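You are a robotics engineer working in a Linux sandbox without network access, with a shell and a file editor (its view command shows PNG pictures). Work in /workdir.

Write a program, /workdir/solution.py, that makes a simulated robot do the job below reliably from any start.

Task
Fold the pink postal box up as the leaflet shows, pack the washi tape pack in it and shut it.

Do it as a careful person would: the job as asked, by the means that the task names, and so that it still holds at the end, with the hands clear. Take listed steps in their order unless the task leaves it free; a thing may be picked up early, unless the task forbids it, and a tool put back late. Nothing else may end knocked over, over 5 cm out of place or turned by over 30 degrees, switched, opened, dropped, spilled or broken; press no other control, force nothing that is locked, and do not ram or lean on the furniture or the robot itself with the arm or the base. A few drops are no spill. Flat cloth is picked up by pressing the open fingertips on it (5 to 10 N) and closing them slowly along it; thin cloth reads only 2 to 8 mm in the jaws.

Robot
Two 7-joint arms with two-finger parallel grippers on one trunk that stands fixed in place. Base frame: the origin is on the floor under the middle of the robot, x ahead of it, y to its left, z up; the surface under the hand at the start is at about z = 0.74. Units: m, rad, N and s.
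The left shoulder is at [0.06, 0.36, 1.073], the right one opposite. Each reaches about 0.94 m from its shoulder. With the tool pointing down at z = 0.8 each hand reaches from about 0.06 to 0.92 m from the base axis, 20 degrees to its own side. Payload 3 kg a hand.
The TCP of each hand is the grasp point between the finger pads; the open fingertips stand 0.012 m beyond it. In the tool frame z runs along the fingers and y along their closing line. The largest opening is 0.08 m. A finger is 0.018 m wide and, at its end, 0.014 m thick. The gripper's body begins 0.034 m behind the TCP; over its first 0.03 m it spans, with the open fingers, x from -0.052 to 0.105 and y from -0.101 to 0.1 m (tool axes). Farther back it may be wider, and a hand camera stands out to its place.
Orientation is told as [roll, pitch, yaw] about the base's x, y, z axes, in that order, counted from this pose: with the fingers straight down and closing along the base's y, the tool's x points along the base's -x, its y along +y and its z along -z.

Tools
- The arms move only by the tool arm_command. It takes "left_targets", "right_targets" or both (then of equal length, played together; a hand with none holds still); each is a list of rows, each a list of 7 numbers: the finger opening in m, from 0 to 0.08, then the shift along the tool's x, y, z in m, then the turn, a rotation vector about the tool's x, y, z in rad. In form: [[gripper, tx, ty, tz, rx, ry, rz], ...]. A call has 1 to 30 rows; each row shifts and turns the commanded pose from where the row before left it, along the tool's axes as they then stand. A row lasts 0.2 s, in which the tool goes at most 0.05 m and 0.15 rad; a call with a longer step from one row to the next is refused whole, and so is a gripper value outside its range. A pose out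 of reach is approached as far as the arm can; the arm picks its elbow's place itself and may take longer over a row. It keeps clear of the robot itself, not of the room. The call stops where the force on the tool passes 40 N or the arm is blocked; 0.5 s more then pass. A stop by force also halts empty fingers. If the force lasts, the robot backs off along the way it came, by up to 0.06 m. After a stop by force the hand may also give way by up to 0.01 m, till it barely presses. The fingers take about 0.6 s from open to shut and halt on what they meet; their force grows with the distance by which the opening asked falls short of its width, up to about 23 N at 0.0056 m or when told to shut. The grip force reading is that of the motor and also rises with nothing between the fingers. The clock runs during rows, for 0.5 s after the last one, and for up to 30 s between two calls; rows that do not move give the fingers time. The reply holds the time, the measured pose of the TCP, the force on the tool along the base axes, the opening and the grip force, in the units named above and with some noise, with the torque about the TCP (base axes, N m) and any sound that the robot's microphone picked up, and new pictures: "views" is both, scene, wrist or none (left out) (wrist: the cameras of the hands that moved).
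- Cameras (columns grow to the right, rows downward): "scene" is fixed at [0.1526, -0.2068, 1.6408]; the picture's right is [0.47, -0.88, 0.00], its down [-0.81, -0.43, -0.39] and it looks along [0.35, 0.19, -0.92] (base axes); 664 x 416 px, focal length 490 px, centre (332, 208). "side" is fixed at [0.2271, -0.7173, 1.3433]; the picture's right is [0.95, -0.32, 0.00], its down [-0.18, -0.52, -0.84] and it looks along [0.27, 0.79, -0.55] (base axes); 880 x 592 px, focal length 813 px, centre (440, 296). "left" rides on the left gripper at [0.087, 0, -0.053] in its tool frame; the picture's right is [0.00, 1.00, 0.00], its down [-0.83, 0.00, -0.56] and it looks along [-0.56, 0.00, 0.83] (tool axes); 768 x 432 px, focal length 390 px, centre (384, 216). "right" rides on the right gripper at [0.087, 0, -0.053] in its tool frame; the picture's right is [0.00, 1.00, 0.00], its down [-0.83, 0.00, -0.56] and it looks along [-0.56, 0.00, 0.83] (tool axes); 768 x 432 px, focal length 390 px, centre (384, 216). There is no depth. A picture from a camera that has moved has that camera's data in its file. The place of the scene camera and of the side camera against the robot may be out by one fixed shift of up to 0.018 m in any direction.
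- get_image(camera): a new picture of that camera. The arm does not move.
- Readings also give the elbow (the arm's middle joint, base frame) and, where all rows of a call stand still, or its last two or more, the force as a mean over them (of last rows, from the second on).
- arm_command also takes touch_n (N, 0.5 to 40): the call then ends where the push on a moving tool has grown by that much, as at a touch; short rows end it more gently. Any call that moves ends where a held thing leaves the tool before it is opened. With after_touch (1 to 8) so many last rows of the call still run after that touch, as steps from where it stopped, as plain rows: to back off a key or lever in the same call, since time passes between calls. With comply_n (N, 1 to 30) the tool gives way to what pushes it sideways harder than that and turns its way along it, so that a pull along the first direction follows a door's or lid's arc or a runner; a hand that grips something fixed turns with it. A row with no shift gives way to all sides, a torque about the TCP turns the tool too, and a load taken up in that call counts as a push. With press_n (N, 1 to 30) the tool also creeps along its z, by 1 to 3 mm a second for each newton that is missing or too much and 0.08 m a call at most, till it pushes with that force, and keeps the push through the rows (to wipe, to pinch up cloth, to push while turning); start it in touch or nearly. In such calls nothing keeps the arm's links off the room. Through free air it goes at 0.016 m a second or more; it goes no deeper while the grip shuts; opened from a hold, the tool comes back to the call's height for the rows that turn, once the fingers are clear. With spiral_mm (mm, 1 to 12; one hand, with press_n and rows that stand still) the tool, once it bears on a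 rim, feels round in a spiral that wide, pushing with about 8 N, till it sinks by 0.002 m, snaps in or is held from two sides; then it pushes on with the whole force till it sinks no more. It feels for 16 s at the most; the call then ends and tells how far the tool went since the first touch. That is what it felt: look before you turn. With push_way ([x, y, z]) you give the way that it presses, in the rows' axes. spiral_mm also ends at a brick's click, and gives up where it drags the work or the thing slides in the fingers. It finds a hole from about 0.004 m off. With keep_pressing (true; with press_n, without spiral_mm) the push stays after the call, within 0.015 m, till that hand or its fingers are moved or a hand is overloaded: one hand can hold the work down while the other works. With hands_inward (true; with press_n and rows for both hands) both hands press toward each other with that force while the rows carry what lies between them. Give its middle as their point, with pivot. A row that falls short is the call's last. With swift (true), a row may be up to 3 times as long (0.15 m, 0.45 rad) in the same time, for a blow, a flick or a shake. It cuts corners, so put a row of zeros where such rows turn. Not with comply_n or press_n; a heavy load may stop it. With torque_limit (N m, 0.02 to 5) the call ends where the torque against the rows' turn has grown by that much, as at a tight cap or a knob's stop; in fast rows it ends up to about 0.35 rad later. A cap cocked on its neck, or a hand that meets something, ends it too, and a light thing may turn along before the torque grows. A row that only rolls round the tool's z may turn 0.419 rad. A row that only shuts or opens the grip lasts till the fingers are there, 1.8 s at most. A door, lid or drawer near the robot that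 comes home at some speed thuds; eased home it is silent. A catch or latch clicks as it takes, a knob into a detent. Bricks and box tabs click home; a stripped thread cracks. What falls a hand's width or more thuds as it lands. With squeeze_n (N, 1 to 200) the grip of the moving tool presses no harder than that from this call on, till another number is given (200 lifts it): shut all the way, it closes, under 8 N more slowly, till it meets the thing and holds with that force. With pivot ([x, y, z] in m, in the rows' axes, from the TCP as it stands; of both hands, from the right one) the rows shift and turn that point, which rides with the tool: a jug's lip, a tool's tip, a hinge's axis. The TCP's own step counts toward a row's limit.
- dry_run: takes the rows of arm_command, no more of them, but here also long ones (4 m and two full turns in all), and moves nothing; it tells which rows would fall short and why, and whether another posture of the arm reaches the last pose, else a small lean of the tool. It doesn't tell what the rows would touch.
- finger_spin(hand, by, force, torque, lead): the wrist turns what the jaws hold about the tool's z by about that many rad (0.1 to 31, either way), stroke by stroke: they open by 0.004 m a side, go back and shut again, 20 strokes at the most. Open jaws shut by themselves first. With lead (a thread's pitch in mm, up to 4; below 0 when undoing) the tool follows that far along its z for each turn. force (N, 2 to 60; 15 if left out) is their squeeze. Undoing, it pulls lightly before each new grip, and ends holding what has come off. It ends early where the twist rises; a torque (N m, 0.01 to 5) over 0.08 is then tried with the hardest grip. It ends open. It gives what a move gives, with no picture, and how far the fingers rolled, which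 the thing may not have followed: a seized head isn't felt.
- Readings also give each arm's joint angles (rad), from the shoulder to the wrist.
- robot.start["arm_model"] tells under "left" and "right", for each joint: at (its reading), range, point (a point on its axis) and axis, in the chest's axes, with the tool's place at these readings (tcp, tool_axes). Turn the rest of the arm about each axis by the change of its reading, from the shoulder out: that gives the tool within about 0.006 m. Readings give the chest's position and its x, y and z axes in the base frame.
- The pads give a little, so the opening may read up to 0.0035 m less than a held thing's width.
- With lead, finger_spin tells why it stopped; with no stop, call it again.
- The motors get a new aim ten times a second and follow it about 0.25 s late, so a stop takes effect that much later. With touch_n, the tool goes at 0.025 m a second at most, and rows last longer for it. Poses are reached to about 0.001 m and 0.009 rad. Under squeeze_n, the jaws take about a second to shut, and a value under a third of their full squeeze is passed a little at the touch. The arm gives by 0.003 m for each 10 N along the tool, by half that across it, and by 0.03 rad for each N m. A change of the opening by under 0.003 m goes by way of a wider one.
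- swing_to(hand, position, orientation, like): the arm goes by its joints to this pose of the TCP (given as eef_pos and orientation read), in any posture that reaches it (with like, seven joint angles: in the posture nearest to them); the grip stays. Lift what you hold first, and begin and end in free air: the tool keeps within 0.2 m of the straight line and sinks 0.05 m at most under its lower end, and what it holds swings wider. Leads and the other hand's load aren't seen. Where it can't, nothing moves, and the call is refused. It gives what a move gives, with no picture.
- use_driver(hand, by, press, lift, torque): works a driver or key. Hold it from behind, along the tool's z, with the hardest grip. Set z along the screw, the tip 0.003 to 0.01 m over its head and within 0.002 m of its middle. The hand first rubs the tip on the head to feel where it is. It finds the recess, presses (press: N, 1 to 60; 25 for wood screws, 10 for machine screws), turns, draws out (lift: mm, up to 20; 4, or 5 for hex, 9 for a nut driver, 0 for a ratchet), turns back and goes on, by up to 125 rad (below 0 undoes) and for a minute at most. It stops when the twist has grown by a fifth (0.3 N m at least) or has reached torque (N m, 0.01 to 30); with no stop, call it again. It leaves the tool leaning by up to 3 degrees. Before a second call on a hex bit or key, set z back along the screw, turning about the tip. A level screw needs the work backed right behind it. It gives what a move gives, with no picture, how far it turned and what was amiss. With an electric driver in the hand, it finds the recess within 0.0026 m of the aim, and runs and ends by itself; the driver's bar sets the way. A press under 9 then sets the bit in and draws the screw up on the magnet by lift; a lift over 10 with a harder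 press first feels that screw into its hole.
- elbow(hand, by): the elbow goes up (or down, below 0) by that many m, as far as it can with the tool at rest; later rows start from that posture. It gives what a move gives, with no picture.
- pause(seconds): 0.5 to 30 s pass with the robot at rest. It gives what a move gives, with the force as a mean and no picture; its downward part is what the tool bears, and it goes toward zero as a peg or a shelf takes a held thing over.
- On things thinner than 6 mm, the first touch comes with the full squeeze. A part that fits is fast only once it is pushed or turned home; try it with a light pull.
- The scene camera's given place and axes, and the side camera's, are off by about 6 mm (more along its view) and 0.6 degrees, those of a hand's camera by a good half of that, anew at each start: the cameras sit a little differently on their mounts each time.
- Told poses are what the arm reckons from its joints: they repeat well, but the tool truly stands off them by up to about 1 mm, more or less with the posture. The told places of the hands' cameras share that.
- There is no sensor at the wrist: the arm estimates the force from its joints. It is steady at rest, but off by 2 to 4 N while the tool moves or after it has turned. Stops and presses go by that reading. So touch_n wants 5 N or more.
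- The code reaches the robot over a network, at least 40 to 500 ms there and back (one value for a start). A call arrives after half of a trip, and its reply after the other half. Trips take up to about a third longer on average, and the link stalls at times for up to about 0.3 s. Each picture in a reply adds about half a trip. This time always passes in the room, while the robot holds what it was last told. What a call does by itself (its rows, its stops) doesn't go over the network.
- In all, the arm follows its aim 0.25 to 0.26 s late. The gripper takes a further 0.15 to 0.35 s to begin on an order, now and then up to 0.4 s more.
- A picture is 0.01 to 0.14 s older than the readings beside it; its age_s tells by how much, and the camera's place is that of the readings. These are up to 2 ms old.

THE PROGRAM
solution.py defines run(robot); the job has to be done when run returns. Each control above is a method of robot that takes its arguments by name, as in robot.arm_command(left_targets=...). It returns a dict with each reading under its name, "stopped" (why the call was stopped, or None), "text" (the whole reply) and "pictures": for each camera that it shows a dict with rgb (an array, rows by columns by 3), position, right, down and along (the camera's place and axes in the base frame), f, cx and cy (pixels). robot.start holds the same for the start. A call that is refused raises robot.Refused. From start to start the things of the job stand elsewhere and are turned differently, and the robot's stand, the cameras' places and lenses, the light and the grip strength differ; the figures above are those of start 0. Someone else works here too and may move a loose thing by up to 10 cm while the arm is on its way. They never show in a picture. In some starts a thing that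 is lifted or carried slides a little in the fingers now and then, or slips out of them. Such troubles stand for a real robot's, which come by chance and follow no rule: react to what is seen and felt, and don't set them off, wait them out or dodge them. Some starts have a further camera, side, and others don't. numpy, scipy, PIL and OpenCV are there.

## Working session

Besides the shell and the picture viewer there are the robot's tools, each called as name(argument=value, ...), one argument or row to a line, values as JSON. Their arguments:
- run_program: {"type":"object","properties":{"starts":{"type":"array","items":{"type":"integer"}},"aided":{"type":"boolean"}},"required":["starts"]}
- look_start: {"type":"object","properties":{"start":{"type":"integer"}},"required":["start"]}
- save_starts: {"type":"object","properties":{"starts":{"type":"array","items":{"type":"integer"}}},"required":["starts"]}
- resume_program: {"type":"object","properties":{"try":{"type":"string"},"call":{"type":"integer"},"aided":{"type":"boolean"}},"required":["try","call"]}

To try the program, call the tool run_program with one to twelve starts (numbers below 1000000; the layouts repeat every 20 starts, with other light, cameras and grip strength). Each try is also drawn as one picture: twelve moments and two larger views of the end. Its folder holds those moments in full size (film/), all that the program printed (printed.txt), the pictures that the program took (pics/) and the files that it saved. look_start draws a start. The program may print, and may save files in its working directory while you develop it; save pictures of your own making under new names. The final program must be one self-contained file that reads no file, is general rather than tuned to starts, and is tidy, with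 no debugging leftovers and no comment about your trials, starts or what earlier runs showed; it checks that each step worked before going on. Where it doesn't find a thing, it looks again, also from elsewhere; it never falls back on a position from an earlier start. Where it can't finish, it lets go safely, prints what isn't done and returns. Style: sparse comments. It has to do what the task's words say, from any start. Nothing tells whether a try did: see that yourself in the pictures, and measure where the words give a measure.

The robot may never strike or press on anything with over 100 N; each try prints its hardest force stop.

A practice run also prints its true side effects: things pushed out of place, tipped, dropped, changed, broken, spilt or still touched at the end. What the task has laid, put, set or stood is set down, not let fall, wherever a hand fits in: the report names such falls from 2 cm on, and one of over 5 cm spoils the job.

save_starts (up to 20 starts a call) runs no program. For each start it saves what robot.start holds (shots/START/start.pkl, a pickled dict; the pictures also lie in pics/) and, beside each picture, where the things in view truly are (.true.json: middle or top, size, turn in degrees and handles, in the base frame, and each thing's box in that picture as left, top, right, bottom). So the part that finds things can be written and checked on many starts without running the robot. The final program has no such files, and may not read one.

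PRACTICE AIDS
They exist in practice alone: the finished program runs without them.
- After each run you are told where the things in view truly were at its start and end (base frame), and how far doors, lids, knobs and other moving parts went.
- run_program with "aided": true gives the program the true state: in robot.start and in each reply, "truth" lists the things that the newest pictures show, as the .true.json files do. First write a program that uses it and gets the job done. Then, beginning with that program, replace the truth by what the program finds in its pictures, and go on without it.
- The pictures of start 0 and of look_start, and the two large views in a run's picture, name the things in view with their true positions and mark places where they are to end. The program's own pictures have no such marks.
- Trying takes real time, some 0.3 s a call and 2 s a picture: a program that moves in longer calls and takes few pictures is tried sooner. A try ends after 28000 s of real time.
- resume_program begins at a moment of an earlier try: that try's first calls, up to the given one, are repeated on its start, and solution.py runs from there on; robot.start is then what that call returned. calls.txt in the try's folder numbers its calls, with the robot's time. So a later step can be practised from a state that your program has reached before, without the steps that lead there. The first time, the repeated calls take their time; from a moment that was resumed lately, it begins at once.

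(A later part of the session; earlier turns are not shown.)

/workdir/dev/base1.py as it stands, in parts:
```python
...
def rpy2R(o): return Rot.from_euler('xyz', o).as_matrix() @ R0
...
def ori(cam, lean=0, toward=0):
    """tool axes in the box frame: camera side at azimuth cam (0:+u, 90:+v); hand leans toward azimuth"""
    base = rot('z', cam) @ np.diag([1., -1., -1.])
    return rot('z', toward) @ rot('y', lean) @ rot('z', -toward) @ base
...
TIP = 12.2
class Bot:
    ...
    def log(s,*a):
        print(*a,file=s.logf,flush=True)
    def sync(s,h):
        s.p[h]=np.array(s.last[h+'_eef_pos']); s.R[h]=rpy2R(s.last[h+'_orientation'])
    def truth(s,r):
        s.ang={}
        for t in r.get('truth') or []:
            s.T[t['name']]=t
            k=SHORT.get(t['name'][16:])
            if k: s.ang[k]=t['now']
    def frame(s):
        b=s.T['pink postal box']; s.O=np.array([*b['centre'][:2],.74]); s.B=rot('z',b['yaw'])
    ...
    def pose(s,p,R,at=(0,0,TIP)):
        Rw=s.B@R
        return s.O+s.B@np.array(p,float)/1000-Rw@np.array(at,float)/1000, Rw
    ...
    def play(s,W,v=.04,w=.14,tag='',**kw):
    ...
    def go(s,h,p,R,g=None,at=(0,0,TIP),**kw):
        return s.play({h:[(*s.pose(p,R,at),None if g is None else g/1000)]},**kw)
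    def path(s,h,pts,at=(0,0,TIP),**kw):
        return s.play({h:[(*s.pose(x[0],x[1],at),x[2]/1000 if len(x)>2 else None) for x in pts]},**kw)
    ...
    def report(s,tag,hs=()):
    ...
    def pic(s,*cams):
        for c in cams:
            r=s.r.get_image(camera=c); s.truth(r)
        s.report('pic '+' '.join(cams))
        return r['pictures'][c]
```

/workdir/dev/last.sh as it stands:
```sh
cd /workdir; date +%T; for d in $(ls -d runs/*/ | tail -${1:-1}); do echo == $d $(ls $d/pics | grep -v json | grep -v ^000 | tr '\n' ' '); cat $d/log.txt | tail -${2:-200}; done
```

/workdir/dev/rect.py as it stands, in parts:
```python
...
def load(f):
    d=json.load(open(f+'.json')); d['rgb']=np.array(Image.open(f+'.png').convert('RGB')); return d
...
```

```bash
sh /workdir/dev/last.sh
```

```text
00:29:40
== runs/011_start10/ 002_right.png 041_side.png 058_side.png 074_side.png 085_right.png 086_side.png
[3] r[ 40.6 -70.6 149.7] e[ 0.6 -0.6 -0.3] F[-0.9 -0.1 1. ] g42.9 |box[0. 0. 1.] -102/0
[3] pic right |box[0. 0. 1.] -102/0
[5] l[-349.6 -0.6 250.3] e[ 0.4 -0.6 0.3] F[ 1.7 1. -0.4] g80.0 |box[0. 0. 1.] -102/0
[6] r[72.2 -0.1 9.8] e[ 0.9 -0. -0.1] F[ 0.4 -3.6 1.2] g42.9 |box[0. 0. 1.] -102/0
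[10] slot 78 r[71.7 -0.3 8. ] e[ 0.3 -0.3 3.5] F[ 3.1 -4.9 15.8] g42.9 |box[0. 0. 1.] -102/0
[11] r[72.1 -0.1 9. ] e[ 0.7 -0.1 -1. ] F[-0.8 -3.1 0.6] g42.9 |box[0. 0. 1.] -102/0
[12] r[76.8 0.2 8.9] e[ 0.4 0.2 -1.1] F[-1.6 -3.9 3.1] g42.9 |box[0. 0. 1.] -102/0
[15] slot 83 r[76.5 0.3 8. ] e[0.1 0.3 3.5] F[ 0.5 -3.8 18.4] g42.9 |box[0. 0. 1.] -102/0
[16] r[77.1 -0.5 8.5] e[ 0.7 -0.5 -1.5] F[-0.9 -3.4 0.7] g42.9 |box[0. 0. 1.] -102/0
[17] r[78.7 -0.2 8.4] e[ 0.8 -0.2 -1.6] F[-0.5 -3.7 1.7] g42.9 |box[0. 0. 1.] -102/0
[20] slot 84.5 r[78.5 -0.1 8. ] e[ 0.6 -0.1 3.5] F[ 4. -7.2 18.9] g42.9 |box[0. 0. 1.] -102/0
[21] r[79.2 0.1 8.3] e[ 1.3 0.1 -1.7] F[-1.7 -3.6 0.8] g42.9 |box[0. 0. 1.] -102/0
[22] r[80.5 -0.5 8.4] e[ 1.1 -0.5 -1.6] F[-0.8 -3.3 1.2] g42.9 |box[0. 0. 1.] -102/0
[25] slot 86 r[80.3 -0.3 7.9] e[ 0.9 -0.3 3.4] F[ 3.2 -6.1 21.9] g42.9 |box[0. 0. 1.] -102/0
[26] r[80.3 -0.3 8.2] e[ 0.9 -0.3 -1.8] F[ 0.1 -3.2 6.2] g42.9 |box[0. 0. 1.] -102/0
[27] r[81.4 0.3 8.5] e[ 0.5 0.3 -1.5] F[-2.8 -1.9 5.3] g42.9 |box[1. 0. 1.] -102/0
[30] slot 87.5 r[81.8 -0. 8.1] e[ 0.9 -0. 3.6] F[-0.1 -7.8 21.7] g42.9 |box[1. 0. 1.] -102/0
[31] r[81.9 -0. 8.4] e[ 1. -0. -1.6] F[-3. -5.3 5.7] g42.9 |box[1. 0. 1.] -102/0
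[34] r[22.1 14.6 56.8] e[ 2.1 -0.3 -3.2] F[ 0.6 -1.4 0.3] g80.0 |box[0. 0. 1.] -102/0
[35] r[22. 15.3 8.1] e[ 2. 0.4 -1.9] F[ 1.4 -2.7 5.5] g80.0 |box[0. 0. 1.] -102/0
[40] r[21.6 15.5 7.6] e[1.6 0.6 7.6] F[ 5.1 -10.2 36.5] g80.0 |box[0. 0. 1.] -102/0
[42] l[-320.6 -22.8 221.5] e[0. 0. 0.] F[ 2. -1. -0.1] g0.0 |box[-0. 1. 1.] -102/0 !!stopped in row 3 (right hand): the force on the tool passed its limit at 40 N (the readings are from after the stop); the commanded pose is now the measured one
[44] l[ -31.5 -125.1 60.9] e[-1.5 -0.4 0.9] F[-0.3 0. -1.2] g0.0 |box[-0. 1. 1.] -102/0
[46] l[ -31.7 -112.5 3.6] e[-1.7 0.2 1.1] F[-1.1 0.3 -0.6] g0.0 |box[-0. 1. 1.] -102/0
[49] rest l[ -31.6 -113.1 0.7] e[-1.6 -0.4 0.7] F[1.6 0.3 0.1] g0.0 |box[-0. 1. 1.] -102/0
[52] l[ -31.7 -108.4 0.8] e[-1.7 -1.2 0.8] F[ 0.7 -3. 0.7] g0.0 |box[-0. 2. 1.] -102/0
[54] top15 l[ -32.1 -105.1 12.4] e[-2. 0. 0.9] F[-0.3 0.9 -1.8] g0.0 |box[-0. 2. 1.] -103/0
[56] top30 l[ -32.2 -101.2 23. ] e[-2.2 -0.5 0.8] F[ 1.7 -0.8 -1.7] g0.0 |box[-0. 2. 1.] -103/0
[58] top45 l[-31.8 -94. 31.7] e[-1.7 -0.4 0.2] F[1. 1. 0.] g0.0 |box[-0. 2. 1.] -103/0
[59] back l[ -31.5 -118.5 32.8] e[-1.6 0.2 0.8] F[ 2.6 0.4 -0.2] g0.0 |box[-0. 2. 1.] -103/0
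[59] pic side |box[-0. 2. 1.] -103/0
[61] l[ -32. -117.9 5.3] e[-2. 0.4 1. ] F[ 1.2 -0.5 0.1] g0.0 |box[-0. 2. 1.] -103/0
[62] a9 l[ -31.5 -106.5 5.2] e[-1.6 -0.3 0.8] F[ 0.9 -2.9 -0.4] g0.0 |box[-0. 2. 1.] -103/0
[63] a20 l[ -32.1 -101.6 12. ] e[-2. 0.5 0.5] F[ 0.7 -0.8 1.3] g0.0 |box[1. 2. 1.] -103/0
[64] a30 l[-31.9 -97.6 17. ] e[-1.9 -0.7 0.3] F[-0.4 -0.5 -0.2] g0.0 |box[1. 2. 1.] -103/0
[65] a45 l[-31.7 -88.2 23.5] e[-1.8 0.4 0.3] F[ 1.2 0.8 -1.1] g0.0 |box[1. 2. 1.] -103/0
[67] a60 l[-31.7 -79.6 28.8] e[-1.7 -0.2 1.3] F[ 1. -1.7 -0.2] g0.0 |box[1. 2. 1.] -103/0
[68] a75 l[-31.8 -70.5 31.9] e[-1.9 -0.1 0.9] F[ 1.1 0.1 -1.2] g0.0 |box[1. 2. 1.] -103/0
[69] a90 l[-31.9 -61. 32.3] e[-1.9 -0.3 0.2] F[ 1.9 -0.7 -0.4] g0.0 |box[-0. 2. 1.] -103/0
[80] pause l[-31.8 -60.9 32.4] e[-1.8 -0.2 0.3] F[ 3.8 -0.3 0.1] g0.0 |box[-0. 2. 1.] -103/0
[81] a75 l[-32.1 -70.6 31.3] e[-2.1 -0.3 0.2] F[ 1.6 -1.2 -0.6] g0.0 |box[-0. 2. 1.] -103/0
[82] a60 l[-31.5 -80.7 28.4] e[-1.5 -1.2 0.9] F[ 1.2 1.9 -0.4] g0.0 |box[-0. 2. 1.] -103/0
[83] a45 l[-31.4 -87.6 22.5] e[-1.5 -0.4 0.7] F[ 1. 0.1 -0.4] g0.0 |box[-0. 2. 1.] -103/0
[84] a30 l[-31.4 -93.8 15.5] e[-1.5 -0.4 0.8] F[ 1.2 -0.9 0. ] g0.0 |box[-0. 2. 1.] -103/0
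[84] pic side |box[-0. 2. 1.] -103/0
[88] top90 l[-32. -61.4 32.9] e[-2. -0.7 0.8] F[ 2.2 -1. 1.6] g0.0 |box[-0. 2. 1.] -103/0
[90] pause l[-32.1 -61.5 32.7] e[-2.1 -0.7 0.6] F[ 3. -0.9 1.6] g0.0 |box[-0. 2. 1.] -103/0
[93] back l[-31.7 -93.7 14.9] e[-1.7 -0.3 0.2] F[ 1.4 0.6 -0.7] g0.0 |box[-0. 2. 1.] -103/0
[97] top110 l[-32.4 -49.4 30.6] e[-2.4 -1.2 0.5] F[ 2. -1.1 -1.2] g0.0 |box[-0. 2. 1.] -103/0
[99] pause l[-31.9 -49.4 30.6] e[-1.9 -1.2 0.5] F[ 2.7 -1.7 -1.1] g0.0 |box[-0. 2. 1.] -103/0
[104] back l[-32. -94.2 14.9] e[-2. -0.8 0.2] F[ 2.7 -0.3 0.3] g0.0 |box[-0. 2. 1.] -103/0
[108] top130 l[-32.1 -38.6 24.1] e[-2.1 -1.1 -0.2] F[ 2.3 -0. 1.3] g0.0 |box[-0. 2. 1.] -103/0
[110] pause l[-32.2 -38.5 24.1] e[-2.2 -1.1 -0.2] F[ 2.1 -0.8 0.7] g0.0 |box[-0. 2. 1.] -103/0
[115] back l[-32.2 -93.7 14.1] e[-2.2 -0.4 -0.6] F[ 0.1 -1.6 0. ] g0.0 |box[-0. 2. 1.] -103/0
[121] top150 l[-31.4 -29.8 14.5] e[-1.5 -0.4 -0.7] F[ 1.9 0.2 -0.3] g0.0 |box[-0. 1. 1.] -103/0
[121] pic side |box[-0. 1. 1.] -103/0
[123] pause l[-31.7 -29.9 14.3] e[-1.8 -0.5 -0.9] F[ 1.8 0.7 -0.1] g0.0 |box[-0. 1. 1.] -103/0
[129] back l[-31.3 -93.5 14. ] e[-1.3 -0.2 -0.7] F[ 2. -1. 0.1] g0.0 |box[-0. 2. 1.] -103/0
[136] top165 l[-32.4 -25.9 6.3] e[-2.4 0.1 -0.4] F[ 0.7 -2.5 -0.4] g0.0 |box[-0. 2. 1.] -103/0
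[137] pause l[-32. -26.3 6.2] e[-2. -0.3 -0.5] F[ 1.2 -2. -0.2] g0.0 |box[-0. 2. 1.] -103/0
[144] back l[-31.2 -94.3 13.4] e[-1.3 -0.9 -1.3] F[ 1.1 -2.2 -0.1] g0.0 |box[-0. 1. 1.] -103/0
[170] pause |box[-0. 2. 1.] -103/0
[170] pic right side |box[-0. 2. 1.] -103/0
```

```bash
cd /workdir; ls; ls dev; cat dev/base1.py; cat dev/last.sh; cat dev/mont.py; cat dev/rect.py
```

```text
dev
pics
runs
shots
solution.py
start0
base0.py
base1.py
last.sh
mont.py
rect.py
import numpy as np, cv2, json, pickle
from scipy.spatial.transform import Rotation as Rot
from PIL import Image
np.set_printoptions(suppress=True, precision=1, linewidth=200)
R0 = np.diag([-1., 1., -1.])
L, Rr = 'left', 'right'
def rpy2R(o): return Rot.from_euler('xyz', o).as_matrix() @ R0
def rot(ax, deg): return Rot.from_euler(ax, deg, degrees=True).as_matrix()
def ori(cam, lean=0, toward=0):
    """tool axes in the box frame: camera side at azimuth cam (0:+u, 90:+v); hand leans toward azimuth"""
    base = rot('z', cam) @ np.diag([1., -1., -1.])
    return rot('z', toward) @ rot('y', lean) @ rot('z', -toward) @ base
SHORT = {'front wall':'F','back wall':'B','left front ear':'lfe','left back ear':'lbe','right front ear':'rfe','right back ear':'rbe',
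 'left outer wall':'LO','left wall top':'LT','left inner wall':'LI','right outer wall':'RO','right wall top':'RT','right inner wall':'RI',
 'lid':'lid','left lid wing':'lw','right lid wing':'rw','tuck flap':'tk'}
TIP = 12.2
class Bot:
    def __init__(s, robot):
        s.r = robot; s.last = robot.start; s.p={}; s.R={}; s.g={}
        s.O=np.zeros(3); s.B=np.eye(3); s.T={}; s.ang={}
        s.logf=open('log.txt','w')
        if 'left_eef_pos' not in s.last: s.last=robot.pause(seconds=.5)
        for h in (L,Rr):
            s.sync(h); s.g[h]=min(.08,max(0,s.last[h+'_grip_width']))
        s.truth(robot.start)
    def log(s,*a):
        print(*a,file=s.logf,flush=True)
    def sync(s,h):
        s.p[h]=np.array(s.last[h+'_eef_pos']); s.R[h]=rpy2R(s.last[h+'_orientation'])
    def truth(s,r):
        s.ang={}
        for t in r.get('truth') or []:
            s.T[t['name']]=t
            k=SHORT.get(t['name'][16:])
            if k: s.ang[k]=t['now']
    def frame(s):
        b=s.T['pink postal box']; s.O=np.array([*b['centre'][:2],.74]); s.B=rot('z',b['yaw'])
    def loc(s,p): return s.B.T@(np.array(p)-s.O)*1000
    def pose(s,p,R,at=(0,0,TIP)):
        Rw=s.B@R
        return s.O+s.B@np.array(p,float)/1000-Rw@np.array(at,float)/1000, Rw
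    def rows(s,h,path):
        p,R=s.p[h],s.R[h]; out=[]
        for q,Q,g in path:
            out.append([float(x) for x in (g,*(R.T@(q-p)),*Rot.from_matrix(R.T@Q).as_rotvec())]); p,R=q,Q
        return out
    def play(s,W,v=.04,w=.14,tag='',**kw):
        n=len(next(iter(W.values()))); P={h:[] for h in W}; cur={h:(s.p[h],s.R[h],s.g[h]) for h in W}
        for i in range(n):
            rv={h:Rot.from_matrix(cur[h][1].T@W[h][i][1]).as_rotvec() for h in W}
            m=int(max(1,*[np.ceil(np.linalg.norm(W[h][i][0]-cur[h][0])/v) for h in W],*[np.ceil(np.linalg.norm(rv[h])/w) for h in W]))
            for h in W:
                g=W[h][i][2] if len(W[h][i])>2 and W[h][i][2] is not None else cur[h][2]
                for k in range(1,m+1):
                    P[h].append((cur[h][0]+(W[h][i][0]-cur[h][0])*k/m,cur[h][1]@Rot.from_rotvec(rv[h]*k/m).as_matrix(),g))
                cur[h]=P[h][-1]
        N=len(P[h])
        for a in range(0,N,30):
            s.last=s.r.arm_command(**{h+'_targets':s.rows(h,P[h][a:a+30]) for h in W},**kw)
            for h in W: s.p[h],s.R[h],s.g[h]=P[h][a:a+30][-1]
            if s.last['stopped'] or 'out of reach' in s.last['text']:
                for h in W: s.sync(h)
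                break
        s.truth(s.last); s.report(tag,list(W))
        return s.last
    def go(s,h,p,R,g=None,at=(0,0,TIP),**kw):
        return s.play({h:[(*s.pose(p,R,at),None if g is None else g/1000)]},**kw)
    def path(s,h,pts,at=(0,0,TIP),**kw):
        return s.play({h:[(*s.pose(x[0],x[1],at),x[2]/1000 if len(x)>2 else None) for x in pts]},**kw)
    def tip(s,h): return s.loc(np.array(s.last[h+'_eef_pos'])+rpy2R(s.last[h+'_orientation'])[:,2]*TIP/1000)
    def report(s,tag,hs=()):
        r=s.last; o=f"[{r['t']:.0f}] {tag}"
        for h in hs:
            e=s.B.T@(np.array(r[h+'_eef_pos'])-s.p[h])*1000
            o+=f" {h[0]}{s.tip(h)} e{e} F{s.B.T@np.array(r[h+'_force'])} g{r[h+'_grip_width']*1000:.1f}"
        b=s.T.get('pink postal box')
        if b: o+=f" |box{s.loc(b['centre']).round()} {b['yaw']:.0f}/{b['tilt']}"
        o+=' '+' '.join(f"{k}={s.ang[k]:.0f}" for k in SHORT.values() if abs(s.ang.get(k,0))>=1)
        known=("stops so far",'t:','left_','right_','chest','left joints allow','right joints allow')
        o+=''.join(' !!'+l[:200] for l in r['text'].split('\n') if not l.startswith(known))
        s.log(' '.join(o.split()))
    def pause(s,t,tag='pause',hs=()):
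        s.last=s.r.pause(seconds=t); s.truth(s.last); s.report(tag,hs)
    def pic(s,*cams):
        for c in cams:
            r=s.r.get_image(camera=c); s.truth(r)
        s.report('pic '+' '.join(cams))
        return r['pictures'][c]
cd /workdir; date +%T; for d in $(ls -d runs/*/ | tail -${1:-1}); do echo == $d $(ls $d/pics | grep -v json | grep -v ^000 | tr '\n' ' '); cat $d/log.txt | tail -${2:-200}; done
import sys
from PIL import Image, ImageDraw
def mont(files,out,cols=2,rot=False,scale=1.0):
    ims=[Image.open(f).convert('RGB') for f in files]
    ims=[im.rotate(180) if rot and ('left' in f or 'right' in f) else im for im,f in zip(ims,files)]
    ims=[im.resize((int(im.width*scale),int(im.height*scale))) for im in ims]
    w=max(i.width for i in ims);h=max(i.height for i in ims)
    W=Image.new('RGB',(w*cols,h*((len(ims)+cols-1)//cols)))
    for i,im in enumerate(ims):
        ImageDraw.Draw(im).text((3,3),files[i].split('/')[-1],fill=(255,255,0))
        W.paste(im,((i%cols)*w,(i//cols)*h))
    W.save(out)
if __name__=='__main__':
    mont(sys.argv[4:],'/workdir/pics/'+sys.argv[1]+'.png',int(sys.argv[2]),True,float(sys.argv[3]))
import numpy as np, json, cv2
from PIL import Image
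def load(f):
    d=json.load(open(f+'.json')); d['rgb']=np.array(Image.open(f+'.png').convert('RGB')); return d
def proj(c,P):
    d=P-np.array(c['position']); z=d@np.array(c['along'])
    return np.stack([c['cx']+c['f']*(d@np.array(c['right']))/z, c['cy']+c['f']*(d@np.array(c['down']))/z],-1)
def rect(c,o,u,v,ur,vr,s,grid=10):
    U,V=np.meshgrid(np.arange(ur[0],ur[1],1/s),np.arange(vr[1],vr[0],-1/s))
    P=np.array(o)+U[...,None]*np.array(u)/1000+V[...,None]*np.array(v)/1000
    px=proj(c,P).astype(np.float32)-.5
    im=cv2.remap(c['rgb'],px[...,0],px[...,1],cv2.INTER_CUBIC)
    ov=im.copy()
    if grid:
      for a in range(-1000,1000,grid):
        cv2.line(ov,(int((a-ur[0])*s),0),(int((a-ur[0])*s),9999),(0,255,255) if a%(5*grid) else (0,0,255),1)
        cv2.line(ov,(0,int((vr[1]-a)*s)),(9999,int((vr[1]-a)*s)),(0,255,255) if a%(5*grid) else (0,0,255),1)
      im=cv2.addWeighted(im,.7,ov,.3,0)
      for a in range(-1000,1000,grid*2):
        cv2.putText(im,str(a),(int((a-ur[0])*s),12),0,.4,(255,255,0)); cv2.putText(im,str(a),(0,int((vr[1]-a)*s)),0,.4,(255,255,0))
    return im
```

View /workdir/start0/pics/000_scene.png

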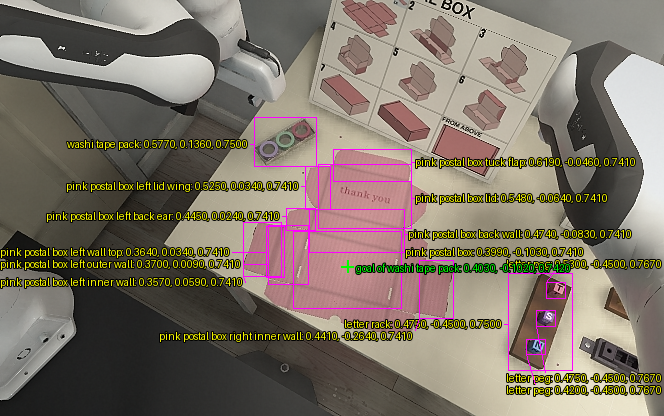

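View /workdir/start0/pics/000_side.png

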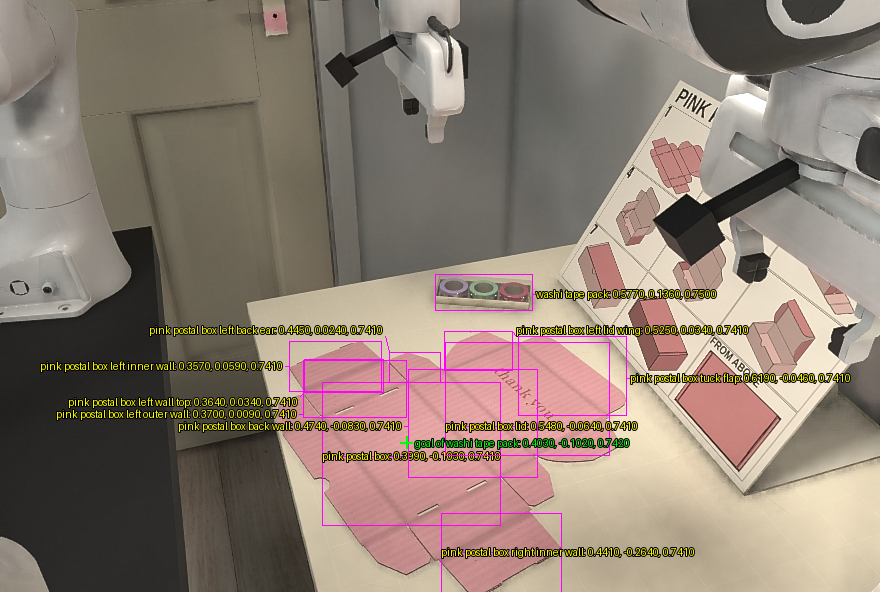

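```bash
cd /workdir; sed -n '/^def run/,$p' solution.py; ls runs; sh dev/last.sh 1 60; cat shots/10/pics/*scene.true.json | python3 -c "
import json,sys
for t in json.load(sys.stdin): print(t)" | cut -c1-400
```

```text
def run(robot):
    b=Bot(robot); b.frame()
    b.go(Rr,(40,-70,150),ori(0),g=43)
    b.pic('right')
    R=ori(0,-40,0)
    b.go(L,(-350,0,250),ori(-90))
    for u in (78,83,84.5,86,87.5):
        b.go(Rr,(u-6.6,0,10),R)
        b.go(Rr,(u-6.6,0,4.5),R,v=.0005,tag=f'slot {u}')
        b.go(Rr,(u-6.6,0,10),R)
    b.frame()
    H,F=Rr,L
    RH=ori(-90,38,90); RF=ori(-90)
    b.go(H,(20,15,60),RH,g=80)
    b.go(H,(20,15,10),RH)
    b.go(H,(20,15,0),RH,v=.0005)
    at=(-8.7,0,TIP)
    b.go(F,(-200,-116,100),RF,at=at,g=0)
    b.go(F,(-30,-116,60),RF,at=at,g=0)
    def arc(a,r): return (-30,-53.5-r*np.cos(np.radians(a)),r*np.sin(np.radians(a)))
    b.go(F,(-30,-104,2.5),RF,at=at,v=.01)
    b.go(F,(-30,-104,0),RF,at=at,v=.0003,tag='rest')
    b.go(F,(-30,-98.5,0),RF,at=at,v=.0005)
    for top in (15,30,45):
        b.path(F,[(arc(a,44.5),RF) for a in np.arange(top-10,top+1,5)],at=at,tag=f'top{top}',v=.003)
    b.go(F,(-30,-110,32),RF,at=at,v=.01,tag='back')
    b.pic('side')
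    def Ra(a): return ori(-90,np.interp(a,[10,40,100,170],[18,30,35,18]),-90)
    b.go(F,(-30,-110,7),Ra(0),at=at,v=.01)
    for a,r in ((9,45),(20,43),(30,41),(45,39),(60,37),(75,37),(90,37)):
        b.go(F,arc(a,r),Ra(a),at=at,v=.005,tag=f'a{a}')
    b.pause(10,hs=[F])
    for a in (75,60,45,30):
        b.go(F,arc(a,37),Ra(a),at=at,v=.005,tag=f'a{a}')
    b.pic('side')
    for top in (90,110,130,150,165):
        b.path(F,[(arc(a,37),Ra(a)) for a in np.arange(30,top+1,5)],at=at,tag=f'top{top}')
        if top==150: b.pic('side')
        b.pause(1,hs=[F])
        b.path(F,[(arc(a,37),Ra(a)) for a in np.arange(top,29,-5)],at=at,tag=f'back')
    b.pause(25)
    b.pic('right','side')
002_start0
003_start1
004_start1
005_start1
006_start1
007_start10
008_start10
009_start10
010_start10
011_start10
00:30:18
== runs/011_start10/ 002_right.png 041_side.png 058_side.png 074_side.png 085_right.png 086_side.png
[6] r[72.2 -0.1 9.8] e[ 0.9 -0. -0.1] F[ 0.4 -3.6 1.2] g42.9 |box[0. 0. 1.] -102/0
[10] slot 78 r[71.7 -0.3 8. ] e[ 0.3 -0.3 3.5] F[ 3.1 -4.9 15.8] g42.9 |box[0. 0. 1.] -102/0
[11] r[72.1 -0.1 9. ] e[ 0.7 -0.1 -1. ] F[-0.8 -3.1 0.6] g42.9 |box[0. 0. 1.] -102/0
[12] r[76.8 0.2 8.9] e[ 0.4 0.2 -1.1] F[-1.6 -3.9 3.1] g42.9 |box[0. 0. 1.] -102/0
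[15] slot 83 r[76.5 0.3 8. ] e[0.1 0.3 3.5] F[ 0.5 -3.8 18.4] g42.9 |box[0. 0. 1.] -102/0
[16] r[77.1 -0.5 8.5] e[ 0.7 -0.5 -1.5] F[-0.9 -3.4 0.7] g42.9 |box[0. 0. 1.] -102/0
[17] r[78.7 -0.2 8.4] e[ 0.8 -0.2 -1.6] F[-0.5 -3.7 1.7] g42.9 |box[0. 0. 1.] -102/0
[20] slot 84.5 r[78.5 -0.1 8. ] e[ 0.6 -0.1 3.5] F[ 4. -7.2 18.9] g42.9 |box[0. 0. 1.] -102/0
[21] r[79.2 0.1 8.3] e[ 1.3 0.1 -1.7] F[-1.7 -3.6 0.8] g42.9 |box[0. 0. 1.] -102/0
[22] r[80.5 -0.5 8.4] e[ 1.1 -0.5 -1.6] F[-0.8 -3.3 1.2] g42.9 |box[0. 0. 1.] -102/0
[25] slot 86 r[80.3 -0.3 7.9] e[ 0.9 -0.3 3.4] F[ 3.2 -6.1 21.9] g42.9 |box[0. 0. 1.] -102/0
[26] r[80.3 -0.3 8.2] e[ 0.9 -0.3 -1.8] F[ 0.1 -3.2 6.2] g42.9 |box[0. 0. 1.] -102/0
[27] r[81.4 0.3 8.5] e[ 0.5 0.3 -1.5] F[-2.8 -1.9 5.3] g42.9 |box[1. 0. 1.] -102/0
[30] slot 87.5 r[81.8 -0. 8.1] e[ 0.9 -0. 3.6] F[-0.1 -7.8 21.7] g42.9 |box[1. 0. 1.] -102/0
[31] r[81.9 -0. 8.4] e[ 1. -0. -1.6] F[-3. -5.3 5.7] g42.9 |box[1. 0. 1.] -102/0
[34] r[22.1 14.6 56.8] e[ 2.1 -0.3 -3.2] F[ 0.6 -1.4 0.3] g80.0 |box[0. 0. 1.] -102/0
[35] r[22. 15.3 8.1] e[ 2. 0.4 -1.9] F[ 1.4 -2.7 5.5] g80.0 |box[0. 0. 1.] -102/0
[40] r[21.6 15.5 7.6] e[1.6 0.6 7.6] F[ 5.1 -10.2 36.5] g80.0 |box[0. 0. 1.] -102/0
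[42] l[-320.6 -22.8 221.5] e[0. 0. 0.] F[ 2. -1. -0.1] g0.0 |box[-0. 1. 1.] -102/0 !!stopped in row 3 (right hand): the force on the tool passed its limit at 40 N (the readings are from after the stop); the commanded pose is now the measured one
[44] l[ -31.5 -125.1 60.9] e[-1.5 -0.4 0.9] F[-0.3 0. -1.2] g0.0 |box[-0. 1. 1.] -102/0
[46] l[ -31.7 -112.5 3.6] e[-1.7 0.2 1.1] F[-1.1 0.3 -0.6] g0.0 |box[-0. 1. 1.] -102/0
[49] rest l[ -31.6 -113.1 0.7] e[-1.6 -0.4 0.7] F[1.6 0.3 0.1] g0.0 |box[-0. 1. 1.] -102/0
[52] l[ -31.7 -108.4 0.8] e[-1.7 -1.2 0.8] F[ 0.7 -3. 0.7] g0.0 |box[-0. 2. 1.] -102/0
[54] top15 l[ -32.1 -105.1 12.4] e[-2. 0. 0.9] F[-0.3 0.9 -1.8] g0.0 |box[-0. 2. 1.] -103/0
[56] top30 l[ -32.2 -101.2 23. ] e[-2.2 -0.5 0.8] F[ 1.7 -0.8 -1.7] g0.0 |box[-0. 2. 1.] -103/0
[58] top45 l[-31.8 -94. 31.7] e[-1.7 -0.4 0.2] F[1. 1. 0.] g0.0 |box[-0. 2. 1.] -103/0
[59] back l[ -31.5 -118.5 32.8] e[-1.6 0.2 0.8] F[ 2.6 0.4 -0.2] g0.0 |box[-0. 2. 1.] -103/0
[59] pic side |box[-0. 2. 1.] -103/0
[61] l[ -32. -117.9 5.3] e[-2. 0.4 1. ] F[ 1.2 -0.5 0.1] g0.0 |box[-0. 2. 1.] -103/0
[62] a9 l[ -31.5 -106.5 5.2] e[-1.6 -0.3 0.8] F[ 0.9 -2.9 -0.4] g0.0 |box[-0. 2. 1.] -103/0
[63] a20 l[ -32.1 -101.6 12. ] e[-2. 0.5 0.5] F[ 0.7 -0.8 1.3] g0.0 |box[1. 2. 1.] -103/0
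[64] a30 l[-31.9 -97.6 17. ] e[-1.9 -0.7 0.3] F[-0.4 -0.5 -0.2] g0.0 |box[1. 2. 1.] -103/0
[65] a45 l[-31.7 -88.2 23.5] e[-1.8 0.4 0.3] F[ 1.2 0.8 -1.1] g0.0 |box[1. 2. 1.] -103/0
[67] a60 l[-31.7 -79.6 28.8] e[-1.7 -0.2 1.3] F[ 1. -1.7 -0.2] g0.0 |box[1. 2. 1.] -103/0
[68] a75 l[-31.8 -70.5 31.9] e[-1.9 -0.1 0.9] F[ 1.1 0.1 -1.2] g0.0 |box[1. 2. 1.] -103/0
[69] a90 l[-31.9 -61. 32.3] e[-1.9 -0.3 0.2] F[ 1.9 -0.7 -0.4] g0.0 |box[-0. 2. 1.] -103/0
[80] pause l[-31.8 -60.9 32.4] e[-1.8 -0.2 0.3] F[ 3.8 -0.3 0.1] g0.0 |box[-0. 2. 1.] -103/0
[81] a75 l[-32.1 -70.6 31.3] e[-2.1 -0.3 0.2] F[ 1.6 -1.2 -0.6] g0.0 |box[-0. 2. 1.] -103/0
[82] a60 l[-31.5 -80.7 28.4] e[-1.5 -1.2 0.9] F[ 1.2 1.9 -0.4] g0.0 |box[-0. 2. 1.] -103/0
[83] a45 l[-31.4 -87.6 22.5] e[-1.5 -0.4 0.7] F[ 1. 0.1 -0.4] g0.0 |box[-0. 2. 1.] -103/0
[84] a30 l[-31.4 -93.8 15.5] e[-1.5 -0.4 0.8] F[ 1.2 -0.9 0. ] g0.0 |box[-0. 2. 1.] -103/0
[84] pic side |box[-0. 2. 1.] -103/0
[88] top90 l[-32. -61.4 32.9] e[-2. -0.7 0.8] F[ 2.2 -1. 1.6] g0.0 |box[-0. 2. 1.] -103/0
[90] pause l[-32.1 -61.5 32.7] e[-2.1 -0.7 0.6] F[ 3. -0.9 1.6] g0.0 |box[-0. 2. 1.] -103/0
[93] back l[-31.7 -93.7 14.9] e[-1.7 -0.3 0.2] F[ 1.4 0.6 -0.7] g0.0 |box[-0. 2. 1.] -103/0
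[97] top110 l[-32.4 -49.4 30.6] e[-2.4 -1.2 0.5] F[ 2. -1.1 -1.2] g0.0 |box[-0. 2. 1.] -103/0
[99] pause l[-31.9 -49.4 30.6] e[-1.9 -1.2 0.5] F[ 2.7 -1.7 -1.1] g0.0 |box[-0. 2. 1.] -103/0
[104] back l[-32. -94.2 14.9] e[-2. -0.8 0.2] F[ 2.7 -0.3 0.3] g0.0 |box[-0. 2. 1.] -103/0
[108] top130 l[-32.1 -38.6 24.1] e[-2.1 -1.1 -0.2] F[ 2.3 -0. 1.3] g0.0 |box[-0. 2. 1.] -103/0
[110] pause l[-32.2 -38.5 24.1] e[-2.2 -1.1 -0.2] F[ 2.1 -0.8 0.7] g0.0 |box[-0. 2. 1.] -103/0
[115] back l[-32.2 -93.7 14.1] e[-2.2 -0.4 -0.6] F[ 0.1 -1.6 0. ] g0.0 |box[-0. 2. 1.] -103/0
[121] top150 l[-31.4 -29.8 14.5] e[-1.5 -0.4 -0.7] F[ 1.9 0.2 -0.3] g0.0 |box[-0. 1. 1.] -103/0
[121] pic side |box[-0. 1. 1.] -103/0
[123] pause l[-31.7 -29.9 14.3] e[-1.8 -0.5 -0.9] F[ 1.8 0.7 -0.1] g0.0 |box[-0. 1. 1.] -103/0
[129] back l[-31.3 -93.5 14. ] e[-1.3 -0.2 -0.7] F[ 2. -1. 0.1] g0.0 |box[-0. 2. 1.] -103/0
[136] top165 l[-32.4 -25.9 6.3] e[-2.4 0.1 -0.4] F[ 0.7 -2.5 -0.4] g0.0 |box[-0. 2. 1.] -103/0
[137] pause l[-32. -26.3 6.2] e[-2. -0.3 -0.5] F[ 1.2 -2. -0.2] g0.0 |box[-0. 2. 1.] -103/0
[144] back l[-31.2 -94.3 13.4] e[-1.3 -0.9 -1.3] F[ 1.1 -2.2 -0.1] g0.0 |box[-0. 1. 1.] -103/0
[170] pause |box[-0. 2. 1.] -103/0
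[170] pic right side |box[-0. 2. 1.] -103/0
time_s
things
```

```bash
cd /workdir; python3 - <<'E'
s=open('dev/base1.py').read()
s=s.replace("""        s.p[h]=np.array(s.last[h+'_eef_pos']); s.R[h]=rpy2R(s.last[h+'_orientation'])
""","""        s.p[h]=np.array(s.last[h+'_eef_pos']); s.R[h]=rpy2R(s.last[h+'_orientation']); s.C[h]=NOISE.copy()
    def filt(s,h,shift,free):
        A=np.eye(6); A[:3,3:]=np.cross(shift,np.eye(3))
        C=A@s.C[h]@A.T+NOISE*.01
        if free:
            e=np.r_[np.array(s.last[h+'_eef_pos'])-s.p[h],Rot.from_matrix(rpy2R(s.last[h+'_orientation'])@s.R[h].T).as_rotvec()]
            if e@np.linalg.solve(C+NOISE,e)>40:
                s.log('  resync',h,e*1000); s.sync(h); return
            K=C@np.linalg.inv(C+NOISE); d=K@e; C=C-K@C
            s.p[h]=s.p[h]+d[:3]; s.R[h]=Rot.from_rotvec(d[3:]).as_matrix()@s.R[h]
        s.C[h]=C
""")
s=s.replace("TIP = 12.2\n","TIP = 12.2\nNOISE=np.diag([.0006]*3+[.004]*3)**2\n")
s=s.replace("s.p={}; s.R={}; s.g={}","s.p={}; s.R={}; s.g={}; s.C={}")
s=s.replace("tag='',**kw):\n        n=len","tag='',free=False,**kw):\n        n=len")
s=s.replace("""            for h in W: s.p[h],s.R[h],s.g[h]=P[h][a:a+30][-1]
            if s.last['stopped'] or 'out of reach' in s.last['text']:
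                for h in W: s.sync(h)
                break
        s.truth(s.last); s.report(tag,list(W))""","""            was=dict(s.p)
            for h in W: s.p[h],s.R[h],s.g[h]=P[h][a:a+30][-1]
            if s.last['stopped'] or 'out of reach' in s.last['text']:
                for h in (L,Rr) if 'limit' in s.last['text'] else W: s.sync(h)
                tag=tag or 'stop'
                break
            for h in W: s.filt(h,s.p[h]-was[h],free is True or free==h)
        s.truth(s.last)
        if tag or 'sound' in s.last['text']: s.report(tag,list(W))""")
s=s.replace("        s.ang={}\n        for t in r.get","        for t in r.get")
s+='''
def cs(a): return np.cos(np.radians(a))
def sn(a): return np.sin(np.radians(a))
def at2(y,x): return np.degrees(np.arctan2(y,x))
'''
open('dev/base2.py','w').write(s)
E
cat > dev/e12.py <<'E'
def run(robot):
    b=Bot(robot); b.frame(); h=Rr
    b.go(L,(-330,0,250),ori(-90),free=True)
    b.go(h,(40,-65,150),ori(0),free=True,tag='above')
    b.path(h,[((40,-65,150-8*k),ori(0),80-k) for k in range(1,11)],free=True,tag='10 rows w grip')
    b.path(h,[((40,-65,70-4*k),ori(0),70) for k in range(1,11)],free=True,tag='10 rows')
    def wp(D,phi,g,z,gc=None):
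        return (*b.pose((40,-53.5+D,z),ori(0,phi,90),(0,-(g/2+13),TIP)),(g if gc is None else gc)/1000)
    def stick(D,a0,a):
        h0=47*sn(a0)-1 if a0 else 1.; E=(D+47*cs(a),47*sn(a)-1); l=np.sqrt(E[0]**2+E[1]**2-h0**2)
        return at2(E[1],E[0])-at2(h0,l), l-13
    b.play({h:[wp(43,-1.5,80,7)]},free=True,tag='low')
    b.play({h:[wp(43,-1.5,80,-2.5)]},v=.0005,tag='press')
    D=40
    phi,g=stick(D,0,0)
    b.play({h:[wp(D,-1.5,g,-2.5,g-3.5)]},tag='close')
    b.pic('side')
    for top in (25,40,52,62):
        pts=[]
        for a in np.linspace({25:0,40:25,52:40,62:52}[top],top,7)[1:]:
            phi,g=stick(D,0,a); pts.append(wp(D,phi,g,-3,g-2.5))
        b.play({h:pts},tag=f'a{top} phi{phi:.0f} g{g:.1f}')
    b.pic('side')
    b.play({h:[wp(D,phi,g,6,80)]},v=.003,tag='release')
    b.play({h:[wp(D,0,80,45)]},free=True,tag='up')
    a0=b.ang['F']; D=13+77-47*cs(a0)
    b.play({h:[wp(D,0,80,45),wp(D,0,80,7)]},free=True,tag=f'low D{D:.0f}')
    b.play({h:[wp(D,0,80,-2.5)]},v=.0005,tag='press')
    pts=[]
    for a in np.arange(a0,120,4):
        phi,g=stick(D,a0,a)
        if phi>33: phi=33; g=(D+47*cs(a))*cs(phi)+(47*sn(a)-1)*sn(phi)-13
        pts.append(wp(D,phi,g,-3,g-2))
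    b.play({h:pts},tag=f'a{a} phi{phi:.0f} g{g:.1f}')
    b.pic('side')
    for a in (135,145,155,165):
        g=D*cs(33)-D*sn(33)*np.tan(np.radians(a-123))-13+1
        b.play({h:[wp(D,33,g,-3,g-2)]},v=.001,tag=f'a{a} g{g:.1f}')
    b.pic('side','right')
    b.play({h:[wp(D,33,80,5)]},v=.004,tag='open')
    b.play({h:[wp(D,0,80,60)]},free=True,tag='up')
    b.pic('side')
E
cat dev/base2.py dev/e12.py > solution.py
```

```text
(no output)
```

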